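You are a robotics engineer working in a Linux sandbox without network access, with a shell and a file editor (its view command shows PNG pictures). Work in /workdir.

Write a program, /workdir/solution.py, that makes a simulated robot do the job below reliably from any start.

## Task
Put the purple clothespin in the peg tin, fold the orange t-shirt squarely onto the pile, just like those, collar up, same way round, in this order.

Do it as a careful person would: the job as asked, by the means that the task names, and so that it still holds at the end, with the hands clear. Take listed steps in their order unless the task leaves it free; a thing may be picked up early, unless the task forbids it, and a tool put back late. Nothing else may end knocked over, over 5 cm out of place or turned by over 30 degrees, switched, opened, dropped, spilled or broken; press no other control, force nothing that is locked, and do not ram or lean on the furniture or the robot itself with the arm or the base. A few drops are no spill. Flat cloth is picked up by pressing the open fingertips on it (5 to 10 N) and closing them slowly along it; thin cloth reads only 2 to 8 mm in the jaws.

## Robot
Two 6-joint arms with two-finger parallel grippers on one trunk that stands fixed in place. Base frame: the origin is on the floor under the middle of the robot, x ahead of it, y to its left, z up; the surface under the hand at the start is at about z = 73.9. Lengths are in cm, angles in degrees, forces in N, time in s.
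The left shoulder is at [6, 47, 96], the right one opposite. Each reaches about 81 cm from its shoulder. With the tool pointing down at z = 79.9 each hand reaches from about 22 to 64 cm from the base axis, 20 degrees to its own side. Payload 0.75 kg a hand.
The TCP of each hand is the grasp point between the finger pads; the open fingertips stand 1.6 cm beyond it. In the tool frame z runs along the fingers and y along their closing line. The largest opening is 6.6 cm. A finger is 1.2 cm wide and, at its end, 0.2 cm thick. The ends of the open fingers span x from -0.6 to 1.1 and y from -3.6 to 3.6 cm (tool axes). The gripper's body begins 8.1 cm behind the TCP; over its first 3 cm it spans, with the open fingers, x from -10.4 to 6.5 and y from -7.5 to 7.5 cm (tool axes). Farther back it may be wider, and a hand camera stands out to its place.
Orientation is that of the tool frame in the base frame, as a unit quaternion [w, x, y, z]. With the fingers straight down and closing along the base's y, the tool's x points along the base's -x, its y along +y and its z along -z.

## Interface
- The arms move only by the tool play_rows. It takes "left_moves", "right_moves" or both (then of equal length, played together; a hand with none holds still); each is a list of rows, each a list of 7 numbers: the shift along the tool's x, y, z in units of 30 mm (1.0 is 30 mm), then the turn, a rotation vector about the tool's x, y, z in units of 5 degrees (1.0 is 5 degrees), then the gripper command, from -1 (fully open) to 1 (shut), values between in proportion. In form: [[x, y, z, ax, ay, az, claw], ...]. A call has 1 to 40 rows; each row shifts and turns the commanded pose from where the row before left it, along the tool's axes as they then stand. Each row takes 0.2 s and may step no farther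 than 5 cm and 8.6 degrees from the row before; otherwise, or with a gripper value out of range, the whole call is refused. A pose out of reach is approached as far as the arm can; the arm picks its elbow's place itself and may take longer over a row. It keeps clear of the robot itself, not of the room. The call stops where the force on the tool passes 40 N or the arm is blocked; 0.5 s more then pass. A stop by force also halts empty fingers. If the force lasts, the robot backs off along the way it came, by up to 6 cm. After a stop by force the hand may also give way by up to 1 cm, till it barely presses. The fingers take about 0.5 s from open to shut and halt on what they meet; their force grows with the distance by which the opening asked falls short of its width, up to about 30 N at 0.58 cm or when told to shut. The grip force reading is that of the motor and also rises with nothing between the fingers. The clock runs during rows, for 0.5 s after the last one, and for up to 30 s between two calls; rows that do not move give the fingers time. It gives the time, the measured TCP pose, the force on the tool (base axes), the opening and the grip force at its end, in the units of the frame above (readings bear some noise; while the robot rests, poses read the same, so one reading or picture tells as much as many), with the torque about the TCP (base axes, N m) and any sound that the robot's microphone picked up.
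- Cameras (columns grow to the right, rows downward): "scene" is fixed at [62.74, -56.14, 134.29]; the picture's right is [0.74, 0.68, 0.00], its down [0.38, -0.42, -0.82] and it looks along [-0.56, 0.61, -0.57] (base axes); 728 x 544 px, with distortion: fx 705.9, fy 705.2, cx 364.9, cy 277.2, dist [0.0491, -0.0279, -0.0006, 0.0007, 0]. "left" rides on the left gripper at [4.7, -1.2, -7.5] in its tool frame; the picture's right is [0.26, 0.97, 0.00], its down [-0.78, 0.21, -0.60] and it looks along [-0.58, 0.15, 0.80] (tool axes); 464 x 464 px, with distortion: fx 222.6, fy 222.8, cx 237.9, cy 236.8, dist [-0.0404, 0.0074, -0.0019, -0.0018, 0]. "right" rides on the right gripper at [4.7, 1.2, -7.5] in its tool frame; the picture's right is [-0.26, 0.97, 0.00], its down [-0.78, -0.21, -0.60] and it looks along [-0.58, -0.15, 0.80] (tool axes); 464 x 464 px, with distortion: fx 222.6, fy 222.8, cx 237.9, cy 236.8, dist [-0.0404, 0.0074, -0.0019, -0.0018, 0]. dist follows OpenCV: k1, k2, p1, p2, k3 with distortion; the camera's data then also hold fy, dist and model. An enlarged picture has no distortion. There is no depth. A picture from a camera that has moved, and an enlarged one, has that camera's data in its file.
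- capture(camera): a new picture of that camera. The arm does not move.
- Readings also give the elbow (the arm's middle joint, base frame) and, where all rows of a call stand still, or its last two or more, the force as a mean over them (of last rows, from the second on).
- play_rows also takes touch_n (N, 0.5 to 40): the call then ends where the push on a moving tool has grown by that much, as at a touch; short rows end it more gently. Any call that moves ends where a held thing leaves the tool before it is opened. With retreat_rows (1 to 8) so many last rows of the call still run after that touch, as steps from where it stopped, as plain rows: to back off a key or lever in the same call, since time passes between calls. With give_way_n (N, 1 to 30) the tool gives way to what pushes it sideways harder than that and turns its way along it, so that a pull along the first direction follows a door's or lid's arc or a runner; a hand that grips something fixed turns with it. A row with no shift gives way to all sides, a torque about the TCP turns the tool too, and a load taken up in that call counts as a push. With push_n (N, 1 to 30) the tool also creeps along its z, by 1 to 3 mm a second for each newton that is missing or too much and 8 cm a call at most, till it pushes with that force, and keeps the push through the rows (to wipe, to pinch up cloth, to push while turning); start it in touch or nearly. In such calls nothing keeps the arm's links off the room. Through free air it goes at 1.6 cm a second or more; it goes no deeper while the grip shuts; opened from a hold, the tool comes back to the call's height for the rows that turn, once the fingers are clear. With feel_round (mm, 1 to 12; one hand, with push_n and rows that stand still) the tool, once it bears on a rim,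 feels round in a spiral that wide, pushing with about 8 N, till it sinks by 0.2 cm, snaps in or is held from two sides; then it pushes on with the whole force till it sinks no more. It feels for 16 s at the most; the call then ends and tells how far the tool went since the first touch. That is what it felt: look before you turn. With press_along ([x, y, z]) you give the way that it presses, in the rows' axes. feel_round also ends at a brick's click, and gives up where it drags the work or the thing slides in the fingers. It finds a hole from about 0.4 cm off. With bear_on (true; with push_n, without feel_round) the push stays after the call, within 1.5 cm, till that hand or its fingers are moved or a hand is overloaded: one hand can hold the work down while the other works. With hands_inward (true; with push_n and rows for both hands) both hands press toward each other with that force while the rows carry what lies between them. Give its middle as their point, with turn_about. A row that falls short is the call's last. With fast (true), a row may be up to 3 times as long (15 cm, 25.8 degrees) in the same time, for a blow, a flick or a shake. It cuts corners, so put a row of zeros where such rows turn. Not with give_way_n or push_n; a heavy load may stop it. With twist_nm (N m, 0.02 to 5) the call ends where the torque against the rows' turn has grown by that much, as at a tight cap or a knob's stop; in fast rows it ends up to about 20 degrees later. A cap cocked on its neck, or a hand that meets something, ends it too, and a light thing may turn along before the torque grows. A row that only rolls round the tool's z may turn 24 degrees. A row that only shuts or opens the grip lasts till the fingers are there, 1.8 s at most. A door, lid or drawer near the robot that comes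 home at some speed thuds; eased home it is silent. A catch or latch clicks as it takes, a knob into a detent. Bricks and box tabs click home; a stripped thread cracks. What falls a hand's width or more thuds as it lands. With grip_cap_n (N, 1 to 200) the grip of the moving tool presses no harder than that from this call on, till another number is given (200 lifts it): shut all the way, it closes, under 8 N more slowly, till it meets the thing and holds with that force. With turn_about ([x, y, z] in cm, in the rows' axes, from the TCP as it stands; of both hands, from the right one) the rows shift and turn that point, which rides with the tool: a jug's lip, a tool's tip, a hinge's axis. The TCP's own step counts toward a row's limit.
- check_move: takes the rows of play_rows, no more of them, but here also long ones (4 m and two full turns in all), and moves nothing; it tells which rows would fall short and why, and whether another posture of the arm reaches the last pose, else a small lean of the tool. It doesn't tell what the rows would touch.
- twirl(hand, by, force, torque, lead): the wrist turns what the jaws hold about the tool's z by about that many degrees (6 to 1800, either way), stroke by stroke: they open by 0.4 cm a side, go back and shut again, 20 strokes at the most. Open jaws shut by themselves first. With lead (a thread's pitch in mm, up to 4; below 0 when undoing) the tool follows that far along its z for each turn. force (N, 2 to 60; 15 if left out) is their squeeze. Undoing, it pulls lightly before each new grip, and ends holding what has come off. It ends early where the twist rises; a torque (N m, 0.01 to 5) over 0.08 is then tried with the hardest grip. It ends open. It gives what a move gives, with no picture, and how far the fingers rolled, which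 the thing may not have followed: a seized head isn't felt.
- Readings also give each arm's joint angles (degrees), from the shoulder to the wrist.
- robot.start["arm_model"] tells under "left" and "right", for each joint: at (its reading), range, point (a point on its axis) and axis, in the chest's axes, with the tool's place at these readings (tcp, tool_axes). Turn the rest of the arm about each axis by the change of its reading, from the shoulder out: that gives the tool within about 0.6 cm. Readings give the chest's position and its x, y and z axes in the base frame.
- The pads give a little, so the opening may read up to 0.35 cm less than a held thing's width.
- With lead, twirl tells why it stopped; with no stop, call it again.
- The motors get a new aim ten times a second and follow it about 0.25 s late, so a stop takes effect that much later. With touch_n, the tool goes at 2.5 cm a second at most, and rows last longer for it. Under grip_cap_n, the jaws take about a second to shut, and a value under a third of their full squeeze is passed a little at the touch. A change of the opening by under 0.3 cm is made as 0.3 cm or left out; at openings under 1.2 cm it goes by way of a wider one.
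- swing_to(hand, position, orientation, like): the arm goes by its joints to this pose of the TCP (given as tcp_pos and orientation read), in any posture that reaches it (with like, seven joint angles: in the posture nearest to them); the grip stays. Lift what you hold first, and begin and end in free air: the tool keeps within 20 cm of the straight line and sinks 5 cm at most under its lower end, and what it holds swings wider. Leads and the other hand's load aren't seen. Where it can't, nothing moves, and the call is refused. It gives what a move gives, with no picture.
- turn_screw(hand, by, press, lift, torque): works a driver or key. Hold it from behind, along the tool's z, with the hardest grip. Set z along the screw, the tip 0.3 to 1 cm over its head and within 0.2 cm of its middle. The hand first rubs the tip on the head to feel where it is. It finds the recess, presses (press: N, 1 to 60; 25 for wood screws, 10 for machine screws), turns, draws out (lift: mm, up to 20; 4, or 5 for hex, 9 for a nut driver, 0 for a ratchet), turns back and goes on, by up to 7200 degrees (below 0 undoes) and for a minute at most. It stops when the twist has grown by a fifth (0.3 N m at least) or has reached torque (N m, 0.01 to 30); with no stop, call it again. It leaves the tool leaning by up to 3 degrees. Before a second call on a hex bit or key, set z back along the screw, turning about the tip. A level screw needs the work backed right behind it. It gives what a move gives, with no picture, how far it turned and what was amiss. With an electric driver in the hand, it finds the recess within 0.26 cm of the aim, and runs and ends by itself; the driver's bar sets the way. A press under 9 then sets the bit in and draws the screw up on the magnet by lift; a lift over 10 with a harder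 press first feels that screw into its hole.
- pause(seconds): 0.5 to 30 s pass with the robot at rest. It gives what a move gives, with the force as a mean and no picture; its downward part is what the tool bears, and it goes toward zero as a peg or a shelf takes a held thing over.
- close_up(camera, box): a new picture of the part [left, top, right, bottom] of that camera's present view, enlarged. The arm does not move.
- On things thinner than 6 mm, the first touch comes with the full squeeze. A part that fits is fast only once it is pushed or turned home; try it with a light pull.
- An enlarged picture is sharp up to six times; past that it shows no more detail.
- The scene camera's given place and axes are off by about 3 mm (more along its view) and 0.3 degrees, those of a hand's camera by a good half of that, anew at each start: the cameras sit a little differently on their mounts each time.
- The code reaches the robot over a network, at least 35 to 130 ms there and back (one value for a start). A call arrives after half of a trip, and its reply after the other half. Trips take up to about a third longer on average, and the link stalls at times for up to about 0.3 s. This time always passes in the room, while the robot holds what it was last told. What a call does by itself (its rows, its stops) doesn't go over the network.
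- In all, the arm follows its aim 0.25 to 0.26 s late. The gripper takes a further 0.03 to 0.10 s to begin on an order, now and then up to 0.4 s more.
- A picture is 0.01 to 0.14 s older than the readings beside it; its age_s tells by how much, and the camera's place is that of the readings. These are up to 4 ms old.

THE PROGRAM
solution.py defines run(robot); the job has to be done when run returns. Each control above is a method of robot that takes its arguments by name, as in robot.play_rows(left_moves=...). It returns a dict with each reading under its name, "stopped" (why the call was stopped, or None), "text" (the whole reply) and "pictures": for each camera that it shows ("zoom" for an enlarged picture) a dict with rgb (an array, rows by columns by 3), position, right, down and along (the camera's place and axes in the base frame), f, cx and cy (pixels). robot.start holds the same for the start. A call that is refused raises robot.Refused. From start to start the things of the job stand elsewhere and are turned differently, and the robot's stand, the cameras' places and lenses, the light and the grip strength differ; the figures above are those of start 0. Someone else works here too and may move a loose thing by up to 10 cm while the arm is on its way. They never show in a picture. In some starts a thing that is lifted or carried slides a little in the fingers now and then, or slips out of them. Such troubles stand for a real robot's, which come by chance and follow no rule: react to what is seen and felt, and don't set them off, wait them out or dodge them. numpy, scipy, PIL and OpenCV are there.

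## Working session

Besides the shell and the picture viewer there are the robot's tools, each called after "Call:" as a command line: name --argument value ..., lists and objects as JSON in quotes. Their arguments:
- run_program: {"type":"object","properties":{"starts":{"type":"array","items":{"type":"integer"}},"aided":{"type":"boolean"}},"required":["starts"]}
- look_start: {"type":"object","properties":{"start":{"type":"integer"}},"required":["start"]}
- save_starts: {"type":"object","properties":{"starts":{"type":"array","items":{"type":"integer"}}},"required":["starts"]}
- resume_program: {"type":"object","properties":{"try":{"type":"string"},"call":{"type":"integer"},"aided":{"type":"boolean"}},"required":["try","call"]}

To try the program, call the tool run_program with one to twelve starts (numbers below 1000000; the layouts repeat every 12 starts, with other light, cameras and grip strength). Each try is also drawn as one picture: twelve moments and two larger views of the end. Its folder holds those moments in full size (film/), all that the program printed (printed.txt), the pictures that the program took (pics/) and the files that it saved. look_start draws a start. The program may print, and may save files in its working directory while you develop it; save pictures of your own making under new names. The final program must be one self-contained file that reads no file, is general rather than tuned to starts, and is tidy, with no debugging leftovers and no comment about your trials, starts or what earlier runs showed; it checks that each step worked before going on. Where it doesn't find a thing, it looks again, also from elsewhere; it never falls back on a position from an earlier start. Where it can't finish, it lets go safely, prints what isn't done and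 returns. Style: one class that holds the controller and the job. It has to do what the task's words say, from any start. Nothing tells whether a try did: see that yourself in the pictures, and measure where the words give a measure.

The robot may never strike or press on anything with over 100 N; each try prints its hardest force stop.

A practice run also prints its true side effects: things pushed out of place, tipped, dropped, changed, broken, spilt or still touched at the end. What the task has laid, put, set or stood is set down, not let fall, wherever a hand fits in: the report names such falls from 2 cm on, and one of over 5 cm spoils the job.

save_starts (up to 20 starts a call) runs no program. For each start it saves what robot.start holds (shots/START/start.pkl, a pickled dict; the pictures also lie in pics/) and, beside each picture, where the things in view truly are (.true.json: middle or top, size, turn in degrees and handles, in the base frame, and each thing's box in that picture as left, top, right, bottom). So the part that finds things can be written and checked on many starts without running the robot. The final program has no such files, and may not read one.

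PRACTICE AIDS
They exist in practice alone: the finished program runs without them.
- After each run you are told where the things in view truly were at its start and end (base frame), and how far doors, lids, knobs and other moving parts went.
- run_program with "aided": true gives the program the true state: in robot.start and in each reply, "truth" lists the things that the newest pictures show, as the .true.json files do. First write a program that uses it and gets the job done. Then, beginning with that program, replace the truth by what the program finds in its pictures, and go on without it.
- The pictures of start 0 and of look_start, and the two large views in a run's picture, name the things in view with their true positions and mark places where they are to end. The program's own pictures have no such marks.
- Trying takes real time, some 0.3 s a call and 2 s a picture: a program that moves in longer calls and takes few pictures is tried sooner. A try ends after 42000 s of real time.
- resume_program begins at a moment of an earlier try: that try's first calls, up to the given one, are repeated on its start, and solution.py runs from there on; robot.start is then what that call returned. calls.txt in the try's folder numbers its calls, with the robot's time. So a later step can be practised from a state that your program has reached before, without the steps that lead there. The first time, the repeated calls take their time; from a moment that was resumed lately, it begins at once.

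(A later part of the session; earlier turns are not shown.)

```bash
cd /workdir && wc src/*.py && cat src/b_ctl.py
```

```text
   291   1900  13675 src/a_head.py
   311   1782  15930 src/b_ctl.py
   427   2915  23859 src/c_job.py
  1029   6597  53464 src/core.py
    61    525   4388 src/d_dev.py
    12     44    738 src/mk.py
    10    111    744 src/x_chk.py
    13     89    635 src/x_dry.py
    14     95    817 src/x_look.py
    17    151    998 src/x_snap.py
     6     22    197 src/x_t.py
  2191  14231 115445 total

class Laundry:
    """The controller and the job."""

    def __init__(self, robot):
        self.robot = robot
        self.reading = robot.start
        self.aim = {hand: self.pose(hand) for hand in SIDE}
        self.gap = dict.fromkeys(SIDE, OPEN)
        self.table = 73.9       # as told, until it has been touched
        self.squint = {}        # each hand camera's angular error, in its arm's axes
        self.free = 1           # the side away from the pile
        self.tin = self.pile = self.shirt = self.packet = None

    # ------------------------------------------------------------ moving

    def pose(self, hand):
        w, x, y, z = self.reading[hand + "_orientation"]
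        turn = Rotation.from_quat([x, y, z, w])
        return np.array(self.reading[hand + "_tcp_pos"], float) + TIP * turn.apply(UP), turn

    def tip(self, hand):
        return self.pose(hand)[0]

    def at(self, pose, u, v, height=0.):
        return placed(pose, (u, v)) + (self.table + height) * UP

    def holds(self, *hands, width=.08):
        gaps = [(self.reading[h + "_finger_gap"], self.reading[h + "_grasp_force"]) for h in hands]
        return all(gap >= width and (force >= 3 or gap >= .3) for gap, force in gaps)

    def rows(self, hand, path):
        tip, turn = self.aim[hand]
        tcp, rows = tip - TIP * turn.apply(UP), []
        for tip, new_turn, gap in path:
            new_tcp = tip - TIP * new_turn.apply(UP)
            shift, twist = turn.inv().apply(new_tcp - tcp), (turn.inv() * new_turn).as_rotvec()
            rows.append(np.r_[shift / 3, np.degrees(twist) / 5, np.clip(1 - 2 * gap / OPEN, -1, 1)].tolist())
            tcp, turn = new_tcp, new_turn
        return rows

    def play(self, paths, **options):
        """Play each hand's rows of (tip, turn, gap); False if they were cut short."""
        for first in range(0, max(map(len, paths.values())), 40):
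            parts = {hand: path[first:first + 40] for hand, path in paths.items()}
            moves = {hand + "_moves": self.rows(hand, part) for hand, part in parts.items()}
            self.reading = self.robot.play_rows(**moves, **options)
            lags = {hand: self.tip(hand) - part[-1][0] for hand, part in parts.items()}
            cut_short = self.reading["stopped"] or ("hand out of reach" in self.reading["text"]
                                                    and max(map(np.linalg.norm, lags.values())) > 2)
            for hand, lag in lags.items():
                tip, turn, self.gap[hand] = parts[hand][-1]
                if cut_short:
                    tip, turn = self.pose(hand)
                elif "push_n" in options:
                    way = turn.apply(options["press_along"])
                    tip = tip + way * (lag @ way + .1 * options["push_n"])
                elif lag[2] < 0 or self.reading[hand + "_force"][2] < 2:
                    tip = tip + (lag[2] - np.clip(lag[2], -.6, .2)) * UP
                self.aim[hand] = tip, turn
            if cut_short:
                return False
        return True

    def move(self, ways, step=4., rest=0, **options):
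        """Move hands together through waypoints (tip, turn, gap); what is left out stays."""
        paths = {hand: [(*self.aim[hand], self.gap[hand])] for hand in ways}
        for stops in zip(*ways.values()):
            legs, count = {}, 1
            for hand, stop in zip(ways, stops):
                last = paths[hand][-1]
                tip, turn, gap = (old if new is None else new for new, old in zip([*stop, None, None], last))
                turn = reaching(hand, tip, turn, .3)
                shift, twist = tip - last[0], (turn * last[1].inv()).as_rotvec()
                legs[hand] = last, shift, twist, gap
                count = max(count, np.linalg.norm(shift) / step, np.degrees(np.linalg.norm(twist)) / 8.3)
            for hand, (last, shift, twist, gap) in legs.items():
                paths[hand] += [(last[0] + t * shift, Rotation.from_rotvec(t * twist) * last[1], gap)
                                for t in np.linspace(0, 1, int(np.ceil(count)) + 1)[1:]]
        return self.play({hand: path[1:] + path[-1:] * rest for hand, path in paths.items()}, **options)

    def approach(self, ways, **options):
        """Move through free air; a stretched arm that falls short is drawn in and tries again."""
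        for _ in range(3):
            if self.move(ways, rest=1, **options):
                return
            self.move({h: [(self.tip(h) - 3 * heading(azimuth(h, self.tip(h))) + 3 * UP,)] for h in ways}, step=1.5)
        raise RuntimeError("a hand cannot get to the cloth")

    def settle(self, goals, axes=1., tries=2):
        """Make up for the way by which the soft joints trail their aim."""
        for _ in range(tries):
            errors = {hand: (goal - self.tip(hand)) * axes for hand, goal in goals.items()}
            ways = {hand: [(self.aim[hand][0] + .9 * error,)] for hand, error in errors.items()
                    if .35 < np.linalg.norm(error) < 4}
            if not ways or not self.move(ways, step=1.5):
                return

    def pushing(self, hands, force):
        down = np.mean([self.aim[hand][1].inv().apply(-UP) for hand in hands], 0)
        return {"push_n": force, "press_along": (down / np.linalg.norm(down)).tolist()}

    def press(self, hands, force=5):
        """Sink until the fingertips bear on what is under them."""
        for count in [5] + [3] * 9:
            before = {hand: self.tip(hand)[2] for hand in hands}
            self.play({h: [(*self.aim[h], self.gap[h])] * count for h in hands}, **self.pushing(hands, force))
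            hands = [h for h in hands if self.reading[h + "_force"][2]
                     < np.interp(before[h] - self.tip(h)[2], [.05, .2, .6], [1.5, 3.5, 4.5])]
            if not hands:
                return

    def ease_off(self, hand, clearance):
        """Rise from a press until the fingertips are just clear."""
        height = self.tip(hand)[2] + clearance
        for step in [.5] + [.3] * 7:
            self.move({hand: [(self.aim[hand][0] + step * UP,)]})
            if self.tip(hand)[2] >= height and self.reading[hand + "_force"][2] < 1.5:
                return

    def rise(self, hands, height):
        ways = {hand: [(self.aim[hand][0] * LEVEL + (self.table + height) * UP,)] for hand in hands
                if self.aim[hand][0][2] < self.table + height - 1}
        if ways:
            self.move(ways)

    def park(self, *hands):
        self.rise(hands, 10)
        self.move({h: [(np.array([36, 38 * SIDE[h], self.table + 26]), tool(), OPEN)] for h in hands})

    def carry(self, ways, committed=None):
        """Carry cloth through the waypoints, passing over any that an arm falls short of.

        If a hand loses it before the waypoint committed, it is taken back the same way and the
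        result is False; later it falls into place. Without committed, a loss ends the move.
        """
        hand, first, step = next(iter(ways)), 0, 2.5
        while first < len(ways[hand]):
            arrived = self.move({h: way[first:] for h, way in ways.items()}, step=step, rest=1)
            reached = first + np.argmin([np.linalg.norm(stop[0] - self.tip(hand)) for stop in ways[hand][first:]])
            if not self.holds(*ways):
                onward = committed is not None and reached >= committed
                if committed is not None:
                    self.move({h: way[reached::1 if onward else -1] for h, way in ways.items()}, step=2.5)
                return onward
            if "force" not in (self.reading["stopped"] or ""):
                first = len(ways[hand]) if arrived else reached + 1
            elif step > 1:
                first, step = reached, .8
            else:
                raise RuntimeError("something is in the arm's way")
        return True

    def let_go(self, sweeps, gap=1.3):
        """Open a little and draw the fingers off the cloth along each hand's sweep."""
        self.move({hand: [(None, None, gap)] * 2 + [(self.aim[hand][0] + sweep,),
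                                                    (self.aim[hand][0] + 1.15 * sweep + 4 * UP,)]
                   for hand, sweep in sweeps.items()}, step=1.3)

    # ------------------------------------------------------------ looking

    def hand_error(self, hand, tip):
        """The rotation vector in degrees by which a hand at that place truly differs from its reading."""
        return Rotation.from_euler("z", azimuth(hand, tip), degrees=True).apply(self.squint[hand])

    def picture(self, camera):
        """A new picture, with the camera's known error taken out and the doubt that remains."""
        picture = dict(self.robot.capture(camera=camera)["pictures"][camera])
        eye = np.array(picture["position"], float)
        picture.update(position=eye, pivot=eye, doubt=(.3, .3))
        if camera in SIDE:
            picture.update(pivot=self.tip(camera), doubt=(4., .5))
        if camera in self.squint:
            tip = self.tip(camera)
            turn = Rotation.from_rotvec(np.radians(self.hand_error(camera, tip)))
            picture.update({axis: turn.apply(picture[axis]) for axis in ("right", "down", "along")},
                           position=tip + turn.apply(eye - tip), doubt=(.8, .4))
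        return picture

    def view(self, camera):
        picture = self.picture(camera)
        return {**picture, **colour_masks(picture)}

    def find(self, thing, height, least, most):
        """The points of the thing's largest patch, looking from more and more places."""
        for spot in (None, (38, 38), (30, 18), (44, 52), (27, 45)):
            if spot:
                self.rise(SIDE, 14)
                self.move({hand: [(np.array([spot[0], spot[1] * side, self.table + 26]), tool(), OPEN)]
                           for hand, side in SIDE.items()}, rest=1)
            found = [patch for camera in ("scene", *SIDE)
                     for patch in patches(self.view(camera), thing, self.table + height, least, most)]
            if found:
                return max(found, key=len)
        raise RuntimeError(f"the {thing} is nowhere to be seen")

    def look_down(self, hand, pose, height):
        tip, turn = self.at(pose, -3, 0, height), tool(pose[2] - 15 * SIDE[hand], -12, pose[2])
        self.rise([hand], 14)
        self.move({hand: [(tip, reaching(hand, tip, turn, 1.), OPEN)]}, rest=1)
        return self.view(hand)

    def survey(self):
        """Views of the middle of the table from all three cameras."""
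        self.rise(SIDE, 9)
        self.move({hand: [(np.array([37, 19 * side, self.table + 25]), tool(-40 * side), OPEN)]
                   for hand, side in SIDE.items()}, rest=1)
        return [self.view(camera) for camera in (*SIDE, "scene")]

    # ------------------------------------------------------------ the clothespin

    def see_tin(self, views):
        """Update the tin's place; False if too little of it shows."""
        found = [patch for view in views for patch in patches(view, "tin", self.table + 2.5, 20, 260)]
        if not found:
            return False
        middle, _, covered, _ = fit(views, "tin", tin_outline, max(found, key=len).mean(0)[:2], [4, 4],
                                    self.table + np.linspace(.2, TIN_HEIGHT, 3), 5)
        self.tin = np.r_[middle, 0.]
        return covered > .25

    def pick_peg(self, hand, peg):
        """Close in on the peg, looking again on the way, and lift it."""
        yaw = azimuth(hand, self.at(peg, 0, 0))
        for height in (10, 4, 4, 4):
            yaw += wrapped(peg[2] - yaw, 180)
            tip = self.at(peg, 0, 0, height)
            self.move({hand: [(tip, tool(yaw, base_lean(tip), 180), OPEN)]}, rest=1)
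            found = patches(self.view(hand), "peg", self.table + .8, 2.5, 30)
            if not found:
                return False
            peg = pose_of(found[0])
            if height < 5 and np.linalg.norm(peg[:2] - tip[:2]) < 1.5 and abs(wrapped(peg[2] - yaw, 180)) < 20:
                break
        else:
            return False
        tip = self.at(peg, 0, 0, 2.5)
        self.move({hand: [(tip, tool(yaw + wrapped(peg[2] - yaw, 180), base_lean(tip), 180), 4.2)]})
        self.settle({hand: tip}, LEVEL)
        self.press([hand])
        touched = self.tip(hand)[2] - 2.1 * abs(self.pose(hand)[1].apply([0, 1, 0])[2])
        if abs(touched - self.table) < 2:
            self.table = touched - .1
        self.ease_off(hand, .25)
        self.move({hand: [(None, None, 0.)]}, rest=5, grip_cap_n=15)
        self.rise([hand], 9)
        return self.holds(hand, width=.6)

    def set_peg_down(self, hand, tip):
        """Lower the peg till it touches and leave it; False if it is caught up too high."""
        self.move({hand: [(self.aim[hand][0] * LEVEL + (tip[2] + 2) * UP,)]}, step=1.5)
        self.settle({hand: tip}, LEVEL, 1)
        self.press([hand])
        down = self.tip(hand)[2] < tip[2] + 1.6
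        if down:
            self.move({hand: [(self.aim[hand][0] + .6 * UP, None, 2.8)]}, rest=2)
        self.rise([hand], 10)
        return down

    def lay_peg_in_tin(self, hand):
        for _ in range(5):
            tip = self.at(self.tin, 0, 0, 9.5)
            self.move({hand: [(tip, tool(0, base_lean(tip), 180))]}, rest=1)
            if not self.holds(hand, width=.6):
                return False
            if not (self.see_tin([self.view(hand)]) or self.see_tin([self.view("scene")])):
                self.move({hand: [(np.array([34, tip[1], self.table + 28]), tool(0, 15, 180))]}, rest=1)
                self.see_tin([self.view(hand), self.view("scene")])
            elif np.linalg.norm(self.tin[:2] - tip[:2]) < 2.5:
                tip = self.at(self.tin, 0, 0, 6.5)
                self.move({hand: [(tip,)]})
                self.settle({hand: tip}, LEVEL)
                if self.holds(hand, width=.6) and self.set_peg_down(hand, self.at(self.tin, 0, 0, .4)):
                    return True
        raise RuntimeError("the clothespin does not go into the tin")

    def pass_peg_on(self, hand):
        """Lay the peg lightly where the other hand reaches it; gives its pose, or None if it was lost."""
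        between = np.array([36., 0., self.table + 1.2])
        self.move({hand: [(between + 6 * UP, tool())]})
        held = self.holds(hand, width=.6)
        if held:
            self.move({hand: [(between,)]}, step=1.5)
            self.settle({hand: between}, tries=1)
            self.move({hand: [(None, None, 2.8)]}, rest=2)
        self.park(hand)
        return between * LEVEL if held else None

    def put_peg_away(self):
        self.tin = np.r_[self.find("tin", 2.5, 30, 260).mean(0)[:2], 0.]
        tin_hand, passed = HAND[1 if self.tin[1] > 0 else -1], None
        for _ in range(8):
            peg, passed = pose_of(self.find("peg", .8, 2.5, 30)) if passed is None else passed, None
            if np.linalg.norm(peg[:2] - self.tin[:2]) < TIN_RADIUS - 1:
                return
            near = np.linalg.norm(peg[:2] - SHOULDER[tin_hand][:2]) < 59
            hand = tin_hand if near or peg[1] * SIDE[tin_hand] > 0 else HAND[-SIDE[tin_hand]]
            if self.tip(HAND[-SIDE[hand]])[1] * SIDE[hand] > -35:
                self.park(HAND[-SIDE[hand]])
            if not self.pick_peg(hand, peg):
                self.move({hand: [(self.aim[hand][0] * LEVEL + (self.table + 22) * UP, None, OPEN)]}, rest=1)
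            elif hand != tin_hand:
                passed = self.pass_peg_on(hand)
            elif self.lay_peg_in_tin(hand):
                view = self.view(hand)
                self.see_tin([view])
                if all(np.linalg.norm(patch.mean(0)[:2] - self.tin[:2]) < TIN_RADIUS - 1
                       for patch in patches(view, "peg", self.table + 1.2, 1.5, 30)):
                    return
        raise RuntimeError("the clothespin could not be carried to the tin")
```

```bash
cd /workdir && cat src/c_job.py
```

```text
    # ------------------------------------------------------------ folding

    def see_pile(self):
        hand = HAND[-self.free]
        for _ in range(3):
            views = [self.look_down(hand, self.pile, 24)]
            found = patches(views[0], "pile", self.table + PILE_HEIGHT, 100, 700)
            points = found[0] if found else self.find("pile", PILE_HEIGHT, 100, 700)
            middle, _, yaw = cv2.minAreaRect(points[:, :2].astype(np.float32))
            guess = [*middle, wrapped(yaw, 90), PILE_LENGTH, PILE_WIDTH]
            views.append(self.look_down(hand, guess, 13))
            self.pile, _, covered, _ = fit(views, "pile", packet_outline, guess, [3, 3, 10, .3, .3],
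                                           [self.table + PILE_HEIGHT - 1], 4)
            if covered > .6:
                return
        raise RuntimeError("the pile cannot be made out")

    def see_flat_shirt(self):
        """Find the spread shirt; its known outline also shows how the hand cameras squint."""
        views = self.survey()
        found = [patch for view in views for patch in patches(view, "shirt", self.table, 300, 3000)[:1]]
        if not found:
            found = [self.find("shirt", 0, 300, 3000)]
            views = [self.view(camera) for camera in (*SIDE, "scene")]
        middle = np.percentile(np.vstack(found), [2, 98], axis=0).mean(0)
        self.shirt, errors, covered, _ = fit(views, "shirt", shirt_outline, [middle[0] - 22, middle[1], 0],
                                             [8, 8, 15], [self.table + .2])
        if covered < .5:
            raise RuntimeError("the t-shirt does not lie spread out")
        for hand, error in zip(SIDE, errors):
            arm = Rotation.from_euler("z", azimuth(hand, self.tip(hand)), degrees=True)
            self.squint[hand] = self.squint.get(hand, 0) + arm.inv().apply(error)

    def see_shirt(self, guess, views):
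        """Update the shirt's shape; False if it does not lie folded as the guess has it."""
        spread = [4, 4, 8] + [1e-3, .8, .8] * (len(guess) // 3 - 1)
        self.shirt, _, covered, beyond = fit(views, "shirt", shirt_outline, guess, spread,
                                             [self.table + .5], least_x=0 if len(guess) == 3 else 26)
        return covered > .72 and beyond < .08 and np.all(abs(self.shirt[3:].reshape(-1, 3)[:, 1:] - 7.5) < 4.5)

    def drag(self, middle, shift, lead=0., yaw=None):
        """Draw cloth along under one fingertip, set down by lead ahead of middle."""
        shift = np.r_[shift[:2], 0.]
        way = shift / np.linalg.norm(shift)
        start = middle + lead * way
        hand = HAND[1 if (start + shift / 2)[1] > 0 else -1]
        farthest = max(start, start + shift, key=lambda p: np.linalg.norm(p - SHOULDER[hand]))
        turn = reaching(hand, farthest, tool(-40 * SIDE[hand] if yaw is None else yaw), 2)
        self.approach({hand: [(start + 6 * UP, turn, 2.2), (start + 1.8 * UP,)]})
        self.press([hand])
        end = self.aim[hand][0] * UP + self.tip(hand) * LEVEL + shift + 1.6 * way
        self.move({hand: [(end,)]}, step=1.2, **self.pushing([hand], 3))

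    def slide(self, goal, u, lead=0.):
        """Draw the whole shirt along till its hem is at goal."""
        for _ in range(3):
            before = self.shirt
            self.drag(self.at(before, u, 0), goal - before[:2], lead)
            views = self.survey()
            if not (self.see_shirt(np.r_[goal, before[2:]], views) or self.see_shirt(before, views)):
                break
            if np.linalg.norm(goal - self.shirt[:2]) < 3.5:
                return
        raise RuntimeError("the t-shirt could not be slid into reach")

    def pinch(self, grips, outline, gap):
        """Pinch up the cloth; each hand's grip is (landmark, edge point, outward heading, turn, overhang).

        Gives the height at which each hand felt the table, or None if the edge was gone or not caught.
        """
        shift = {hand: np.zeros(3) for hand in grips}

        def stop(hand, height):
            _, edge, out, turn, overhang = grips[hand]
            across = turn.apply([0, 1, 0])
            across *= np.sign(across @ heading(out))
            return edge + shift[hand] + (overhang - deeper) * heading(out) - across * gap / 2 + height * UP, turn

        def look(hand, search):
            landmark, edge, out = grips[hand][:3]
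            seen, matches = landmark_shift(self.picture(hand), outline + shift[hand], landmark + shift[hand], search)
            shift[hand] += heading(out) * (seen @ heading(out)) if landmark is edge else seen
            return matches

        empty = list(grips)
        for deeper in (0., .6, 1.):
            self.approach({h: [(*stop(h, 7), 6.), stop(h, 3)] for h in empty}, grip_cap_n=200)
            if not all([look(hand, 6) for hand in empty]) and not deeper:
                return None
            astray = empty
            for _ in range(3):
                self.move({h: [(*stop(h, 1.5), gap)] for h in astray})
                self.settle({h: stop(h, 1.5)[0] for h in astray}, LEVEL)
                self.press(astray, 6)
                for hand in astray:
                    shift[hand][2] += self.tip(hand)[2] - stop(hand, 0)[0][2]
                    look(hand, 1.5)
                misses = {h: self.tip(h) - stop(h, 0)[0] for h in astray}
                astray = [h for h, miss in misses.items()
                          if abs(miss @ heading(grips[h][2])) > .6 or np.linalg.norm(miss) > 1.1]
                if not astray:
                    break
            self.play({h: [(*self.aim[h], 0.)] * 2 for h in empty}, **self.pushing(empty, 6))
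            self.move({h: [(self.tip(h) + 2.4 * UP,)] for h in empty}, step=1)
            empty = [h for h in grips if not self.holds(h)]
            if not empty:
                return {hand: shift[hand][2] for hand in grips}
            gap += .5
        self.let_go({hand: 1.5 * heading(grips[hand][2]) for hand in grips}, 2.5)
        return None

    def lay_side_over(self, side, goal, lifts):
        """Take that side's sleeve and hem, draw the shirt to goal and turn the side in."""
        shirt, out = self.shirt, self.shirt[2] + 90 * side
        sleeve, hem = HAND[side], HAND[-side]
        held = {sleeve: (33.6, 24.8, 14.4, lifts[0]), hem: (2.2, 14.4, 5.35, lifts[1])}

        def upright(hand, tip, yaw):
            return tool(yaw, 15 if hand == sleeve else min(9 - base_lean(tip), 0), yaw)

        def grip(hand, landmark, u, v, tilt):
            edge, inner = self.at(shirt, u, v * side), self.at(shirt, u, (v - 1) * side)
            error = self.hand_error(hand, edge) @ heading(out + 90)
            turn = leaned(upright(hand, edge, shirt[2]), tilt - error, out + 180)
            turn = reaching(hand, inner, turn, .7, shirt[2] if hand == sleeve else None)
            outer_finger_low = error - np.degrees(turn.apply(UP) @ heading(out)) > 1.7
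            return self.at(shirt, landmark[0], landmark[1] * side), edge, out, turn, .7 if outer_finger_low else -.3

        def stop(hand, pose, v, height):
            tip = self.at(pose, held[hand][0], v * side, height + felt[hand])
            return tip, reaching(hand, tip, upright(hand, tip, pose[2]), 1.2)

        def drawn(hand, share):
            _, v, _, lift = held[hand]
            return stop(hand, shirt[:3] + share * (goal - shirt[:3]), v - .115 * lift**1.5, lift)

        def swung(hand, angle):
            _, v, radius, _ = held[hand]
            across, up, _ = radius * heading(angle)
            return stop(hand, goal, v - radius + across, 1.5 + .8 * up)

        felt = self.pinch({sleeve: grip(sleeve, FLAT_SIDE[3], 34, 25.3, 10),
                           hem: grip(hem, FLAT_SIDE[0], 1.8, 16.65, 3.3)}, shirt_outline(shirt), 3.3)
        if felt is None:
            return
        if self.carry({h: [drawn(h, share) for share in np.linspace(0, 1, 6)] for h in held}):
            self.settle({h: drawn(h, 1)[0] for h in held}, tries=1)
            angles = range(60 if lifts[1] < 5 else 90, 181, 15)
            if self.carry({h: [swung(h, angle) for angle in angles] for h in held}, angles.index(150)):
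                self.settle({h: swung(h, 180)[0] for h in held})
                self.let_go({h: -2.8 * side * heading(goal[2] + 90) for h in held})
                return
            self.move({h: [swung(h, angle) for angle in (45, 0)] for h in held}, step=2.5)
        self.move({h: [(self.aim[h][0] * LEVEL + (self.table + 2) * UP + heading(out),)] for h in held}, step=2)
        self.let_go({h: 2 * heading(out) for h in held}, 2.)

    def fold_side(self, side, goal, lifts):
        """Fold one side in. The far hand reaches its hem corner only with the shirt off centre."""
        goal = np.r_[goal, 0.]
        for _ in range(3):
            flat = len(self.shirt) == 3
            start = [np.clip(self.shirt[0], 24, 25.5), -side * (10 if flat else 7.5)]
            if (np.linalg.norm(start - self.shirt[:2]) > 2) if flat else (self.shirt[1] * side > -4.5):
                self.slide(start, *((23.3, 13) if flat else (20, 0)))
            before = self.shirt
            self.lay_side_over(side, goal, lifts)
            views = self.survey()
            if self.see_shirt(np.r_[goal, before[3:], side, 8.3, 9.3], views):
                return
            if not (self.see_shirt(before, views) or self.see_shirt(np.r_[goal, before[3:]], views)):
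                break
        raise RuntimeError("a side of the t-shirt does not lie folded in")

    def fold_first_side(self):
        self.pile = np.r_[self.find("pile", PILE_HEIGHT, 100, 700).mean(0)[:2], 0.]
        self.free = 1 if self.pile[1] < 0 else -1
        self.see_flat_shirt()
        self.see_pile()
        self.see_flat_shirt()
        room = -(np.vstack([tin_outline(self.tin[:2]), packet_outline(self.pile)])[:, 1] * self.free).max()
        goal = 25, -self.free * np.clip(room - 10, 6.5, 9)
        self.fold_side(-self.free, goal, (8.3, 3.6) if room > 26 else (12.5, 8.))

    def fold_second_side(self):
        self.fold_side(self.free, (20.5, 1.5 * self.free), (8.3, 3.6))

    def see_packet(self, guess, views):
        """Update the folded shirt's shape; False if it is not a tidy oblong."""
        self.packet, _, covered, beyond = fit(views, "shirt", packet_outline, guess, [4, 4, 15, 1.5, 1.5],
                                              self.table + PACKET_EDGE)
        return covered > .45 and beyond < .08 and np.all(abs(self.packet[3:] - self.pile[3:]) < 4)

    def lay_collar_over(self):
        """Take both shoulders, draw the hem clear of the robot, and roll them back low onto it."""
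        shirt, yaw, slant = self.shirt, self.shirt[2], 38.

        def turned(hand, progress, tilt):
            side, out = SIDE[hand], slant * (1 - 2 * progress)
            return leaned(tool(yaw + side * (out + 90), 32, yaw + side * (out - 90)), tilt, yaw + side * out + 180)

        def stop(hand, u, height, progress, tilt=0., v=0.):
            tip = self.at(shirt, u, v + SIDE[hand] * span / 2, height + felt[hand])
            return tip, reaching(hand, tip, turned(hand, progress, tilt))

        def ways(*stops):
            return {hand: [stop(hand, *s) for s in stops] for hand in SIDE}

        def grip(hand):
            side, width = SIDE[hand], np.clip(widths[hand][1], 8.3, 10.5)
            edge = self.at(shirt, 46.2 - .38 * width, (width - .6) * side)
            turn = reaching(hand, edge - heading(yaw), turned(hand, 0, 8), .5, yaw + side * (slant - 90))
            return self.at(shirt, 43.3, (width - 1.6) * side), edge, yaw + slant * side, turn, .7

        widths = {HAND[round(side)]: widths for side, *widths in shirt[3:].reshape(-1, 3)}
        felt = self.pinch({hand: grip(hand) for hand in SIDE}, shirt_outline(shirt), 4.)
        if felt is None:
            return None
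        span = np.linalg.norm(self.tip("left") - self.tip("right"))
        u = 31 - shirt[0]
        self.shirt = drawn = np.r_[placed(shirt, (u, 0))[:2], shirt[2:]]
        self.move(ways((42, 4, 0), (u + 37.5, 12.3, 0)), step=2.5, rest=1)
        if not (self.holds(*SIDE) and self.carry(ways((u + 34, 6.5, .2), (u + 25, 6, .5), (u + 15, 6.5, .8, -8),
                                                      (u + 7, 9.5, 1, -10)), 3)):
            self.move(ways((u + 37, 2, 0)), step=2.5)
            self.let_go({h: 1.5 * heading(yaw + slant * s) for h, s in SIDE.items()}, 2.)
            return None
        corners = {h: self.at(drawn, 0, s * widths[h][0], .4) for h, s in SIDE.items()}
        hem = np.mean([corner + landmark_shift(self.picture(h), shirt_outline(drawn), corner, 6)[0]
                       for h, corner in corners.items()], 0) - self.at(shirt, 0, 0)
        u, v = hem @ heading(yaw) - 3.8, hem @ heading(yaw + 90) - .5 * self.free
        self.carry(ways((u + 3.2, 9.5, 1, -12, v), (u + 1.2, 5.5, 1, -15, v), (u, 2.2, 1, -18, v)), 0)
        self.settle({h: stop(h, u, 2.2, 1, -18, v)[0] for h in SIDE})
        self.let_go({h: 2.4 * heading(yaw + (190 - slant) * s) for h, s in SIDE.items()}, 1.6)
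        return np.r_[placed(shirt, (u + 9, v))[:2], yaw + 180, PILE_LENGTH, 18.3]

    def fold_in_half(self):
        for _ in range(3):
            neck = placed(self.shirt, (NECK, 0))[:2]
            if neck[0] + .7 * abs(neck[1]) > 66.5:
                self.slide(self.shirt[:2] + [63.5, 0] - neck, 20)
            guess = self.lay_collar_over()
            views = self.survey()
            if guess is not None and self.see_packet(guess, views):
                return
            if not self.see_shirt(self.shirt, views):
                break
        raise RuntimeError("the t-shirt does not lie folded in half")

    # ------------------------------------------------------------ onto the pile

    def tow_round(self, x, yaw):
        """Pinch the fold and tow the packet through a U-turn; it follows like a trailer."""
        free, hand, packet, trail = self.free, HAND[self.free], self.packet, 15.5
        fold, course = self.at(packet, -packet[3] / 2, 0), wrapped(packet[2] + 180 - 90 * free) + 90 * free
        turn = reaching(hand, fold, leaned(tool(course - 90 * free), 8, course + 180))
        felt = self.pinch({hand: (fold, fold, course, turn, 1.4)}, packet_outline(packet), 4.6)
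        if felt is None:
            return packet
        axle = self.tip(hand) * LEVEL - trail * heading(course) + (self.table + 3) * UP
        track = [(axle, course)]
        if course * free < 45 and x + 5 - axle[0] > 6:
            goal = axle + (x + 5 - axle[0]) * np.array([1, .45 * free, 0])
            track += zip(*curve(axle, course, goal, 45 * free, 7))
        courses = np.linspace(track[-1][1], yaw + 180 * free, 18)
        for course in courses[1:]:
            track.append((track[-1][0] + 2 * np.radians(abs(courses[1] - courses[0])) * heading(course), course))
        self.move({hand: [(a + trail * heading(c), tool(c - 90 * free)) for a, c in track]}, step=3)
        course = angle_of(self.aim[hand][1].apply([-1, 0, 0])) + 90 * free
        middle = self.tip(hand) - 9 * heading(course)
        self.let_go({hand: 2 * heading(course)}, 2.)
        return np.r_[middle[:2], wrapped(course + 180), packet[3:]]

    def turn_packet(self):
        """Turn the packet the pile's way round and leave it where an easy arc leads to the pile."""
        self.see_pile()
        x = np.clip(placed(self.pile, (0, 22 * self.free))[0] - 4, 40, 47)
        bearing = angle_of(self.pile[:2] - [x, 12 * self.free]) + 90 * self.free
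        yaw = np.clip(2 * bearing - self.pile[2] + 16 * self.free, -15, 15)
        for _ in range(5):
            if np.linalg.norm((self.at(self.packet, -self.packet[3] / 2, 0) - SHOULDER[HAND[self.free]])[:2]) < 65.2:
                guess = self.tow_round(x, yaw)
            else:
                guess = np.r_[38, 3 * self.free, self.packet[2:]]
                self.drag(self.at(self.packet, 0, 0, 1), guess[:2] - self.packet[:2], 5)
            if not self.see_packet(guess, self.survey()):
                break
            if abs(wrapped(self.packet[2] - yaw)) < 35:
                return
        raise RuntimeError("the folded t-shirt could not be turned round")

    def scoop(self, hand, edge, yaw, depth):
        """Slide one finger under the packet's side and clamp all its layers."""
        inward, gap = heading(yaw - 90 * SIDE[hand]), 6.
        turn = reaching(hand, edge + (depth + 3) * inward + 2 * UP, tool(yaw, 40, angle_of(inward)), 1., yaw)
        across = turn.apply([0, 1, 0])
        across *= np.sign(across[2])
        tip = edge - 2 * inward + across * gap / 2
        self.approach({hand: [(tip + 7 * UP, turn, gap), (tip + 1.8 * UP,)]})
        self.settle({hand: tip}, LEVEL)
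        self.press([hand], 4)
        self.move({hand: [(self.aim[hand][0] + (depth + 2.5) * inward,)]}, step=.8, **self.pushing([hand], 3))
        tip, turn = self.aim[hand]
        self.play({hand: [(tip - .42 * (gap - g) * across, turn, g) for g in (4.5, 3, 1.5, 0, 0)]})
        if self.holds(hand, width=.55):
            return True
        self.let_go({hand: -(depth + 2) * inward}, 3.)
        return False

    def track_to_pile(self, hand, goal):
        """The hand's places and the packet's yaws that bring it up square, in reach and clear of the tin."""
        start, trail = self.tip(hand) * LEVEL, 14.

        def track(crab, straight):
            first, last = self.packet[2] - crab, self.pile[2] - crab
            axles, courses = curve(start - trail * heading(first), first,
                                   goal - (trail + straight) * heading(last), last, 16)
            return ([(axle + trail * heading(course), course + crab) for axle, course in zip(axles, courses)]
                    + [(goal - left * heading(last), last + crab) for left in (9.5, 6.5, 4.5, 2.4, 1.2, 0) if left < straight])

        def cost(choice):
            stops = track(*choice)
            reach = max(np.linalg.norm((tip - SHOULDER[hand])[:2]) for tip, _ in stops[6:])
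            corners = np.array([placed([*tip[:2], yaw], (-14, v * self.free)) for tip, yaw in stops for v in (-3, 14)])
            room = outside(corners, tin_outline(self.tin[:2])).min()
            return max(reach - 68, 0) + max(1.8 - room, 0) + .05 * abs(choice[0]) - .2 * choice[1]

        longest = min(12, np.linalg.norm(goal - start) / 2)
        return track(*min(((crab * self.free, share * longest) for crab in range(85, 98, 4)
                           for share in (1, .8, .6)), key=cost))

    def tow_onto_pile(self, hand):
        """Tow the clamped packet to the pile, raise its front over the edge and lay it down."""
        free, packet = self.free, self.packet
        offset = self.tip(hand) - self.at(packet, 0, 0)
        offset = np.array([offset @ heading(packet[2]) + .2, offset @ heading(packet[2] + 90) - .6 * free])
        goal, way = placed(self.pile, offset), []
        for tip, yaw in self.track_to_pile(hand, goal):
            front = placed([*tip[:2], yaw], [(u, -3 * free) for u in np.linspace(-14, 10, 7)])
            height = min(np.interp(outside(front, packet_outline(self.pile)).min(), [-3, 0, 5], [12.6, 11.5, 2.8]),
                         np.interp(np.linalg.norm(tip - goal), [0, 2.5, 6.5], [5.6, 9, 12.6]))
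            way.append((tip + (self.table + height) * UP, tool(yaw, 20 if height < 4 else 3, yaw + 90 * free)))
        if self.carry({hand: way}):
            self.settle({hand: way[-1][0]}, tries=1)
        tip, turn = self.aim[hand]
        yaw = angle_of(turn.apply([-1, 0, 0]))
        out = heading(yaw - 90 * free)
        self.packet = np.r_[placed([*tip[:2], yaw], -offset)[:2], yaw, packet[3:]]
        self.move({hand: [(tip + (gap - 1) / 2 * out, None, gap) for gap in (2, 3.5, 5)]
                   + [(tip + 2 * out + 7 * UP,)]}, step=1.2)

    def stack_packet(self):
        hand = HAND[-self.free]
        self.park(HAND[self.free])
        for _ in range(4):
            if np.linalg.norm(self.packet[:2] - self.pile[:2]) < 9:
                return
            if not self.see_packet(self.packet, [self.look_down(hand, self.packet, height) for height in (22, 11)]):
                break
            edge = self.at(self.packet, self.packet[3] / 2 - 8.3, -self.free * self.packet[4] / 2)
            edge[2] += PILE_HEIGHT * (outside(edge[None], packet_outline(self.pile))[0] < 2)
            if self.scoop(hand, edge, self.packet[2], 2.8):
                self.tow_onto_pile(hand)
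        raise RuntimeError("the folded t-shirt could not be carried onto the pile")

    def see_corners(self, hand):
        """The stacked shirt's corners, and how far within the pile's each lies, lengthwise and across."""
        pile = self.pile
        wanted = packet_outline(pile)[[0, 1, -2, -1]] - .5 * heading(pile[2])
        views = [self.look_down(hand, pile, height) for height in (15, 24)]
        shape, _, covered, beyond = fit(views, "shirt", skewed_outline, wanted[:, :2].ravel(), [3] * 8,
                                        self.table + PILE_HEIGHT + PACKET_EDGE)
        if covered < .45 or beyond > .08:
            raise RuntimeError("the t-shirt does not lie folded on the pile")
        corners = skewed_outline(shape)[[0, 1, -2, -1]]
        return corners, (wanted - corners) @ np.c_[heading(pile[2]), heading(pile[2] + 90)] * CORNERS

    def square_up(self):
        """Pat down what was gripped, then draw out whichever corner lies farthest in."""
        hand, yaw = HAND[-self.free], self.pile[2]
        self.move({hand: [(self.at(self.pile, u, -6 * self.free, PILE_HEIGHT + height), tool(yaw), 2.5)
                          for u in (2.5, 6, -2) for height in (7, .8, .8, 6.5)]}, step=1.6)
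        corners, gaps = self.see_corners(hand)
        for _ in range(5):
            pulls = np.maximum(gaps - np.c_[gaps[[1, 0, 3, 2], 0], gaps[::-1, 1]], 0) / 2
            pulls[:, 0] = np.maximum(pulls[:, 0], gaps[:, 0] - [1.5, .6, .6, 1.5])    # slack goes to the collar
            worst = np.linalg.norm(pulls, axis=1).argmax()
            if np.linalg.norm(pulls[worst]) < 1:
                break
            spot = self.at([*corners[worst, :2], yaw], *-3 * CORNERS[worst], PILE_HEIGHT + 1)
            self.drag(spot, placed((0, 0, yaw), pulls[worst] * CORNERS[worst]), yaw=yaw + 20 * self.free)
            corners, gaps = self.see_corners(hand)
        if gaps.min() < -2 or gaps.max() > 3:
            raise RuntimeError("the t-shirt does not lie square on the pile")

    # ------------------------------------------------------------ the job

    def give_up(self):
        """Set down whatever is held and draw the hands clear."""
        for hand in SIDE:
            self.aim[hand] = self.pose(hand)
            if self.gap[hand] == 0 and self.holds(hand):
                self.press([hand])
                self.move({hand: [(None, None, 3.)]}, rest=2)
        self.rise(SIDE, 16)

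    def steps(self):
        return [("putting the clothespin in the tin", self.put_peg_away),
                ("folding in the t-shirt's first side", self.fold_first_side),
                ("folding in its second side", self.fold_second_side),
                ("folding it in half", self.fold_in_half),
                ("turning it the pile's way round", self.turn_packet),
                ("laying it on the pile", self.stack_packet),
                ("making it smooth and square there", self.square_up)]

    def work(self):
        steps = self.steps()
        for number, (_, step) in enumerate(steps):
            try:
                step()
            except (RuntimeError, self.robot.Refused) as trouble:
                print(f"Stopped because {trouble}. Not done: " + "; ".join(name for name, _ in steps[number:]))
                self.give_up()
                return


def run(robot):
    Laundry(robot).work()
```

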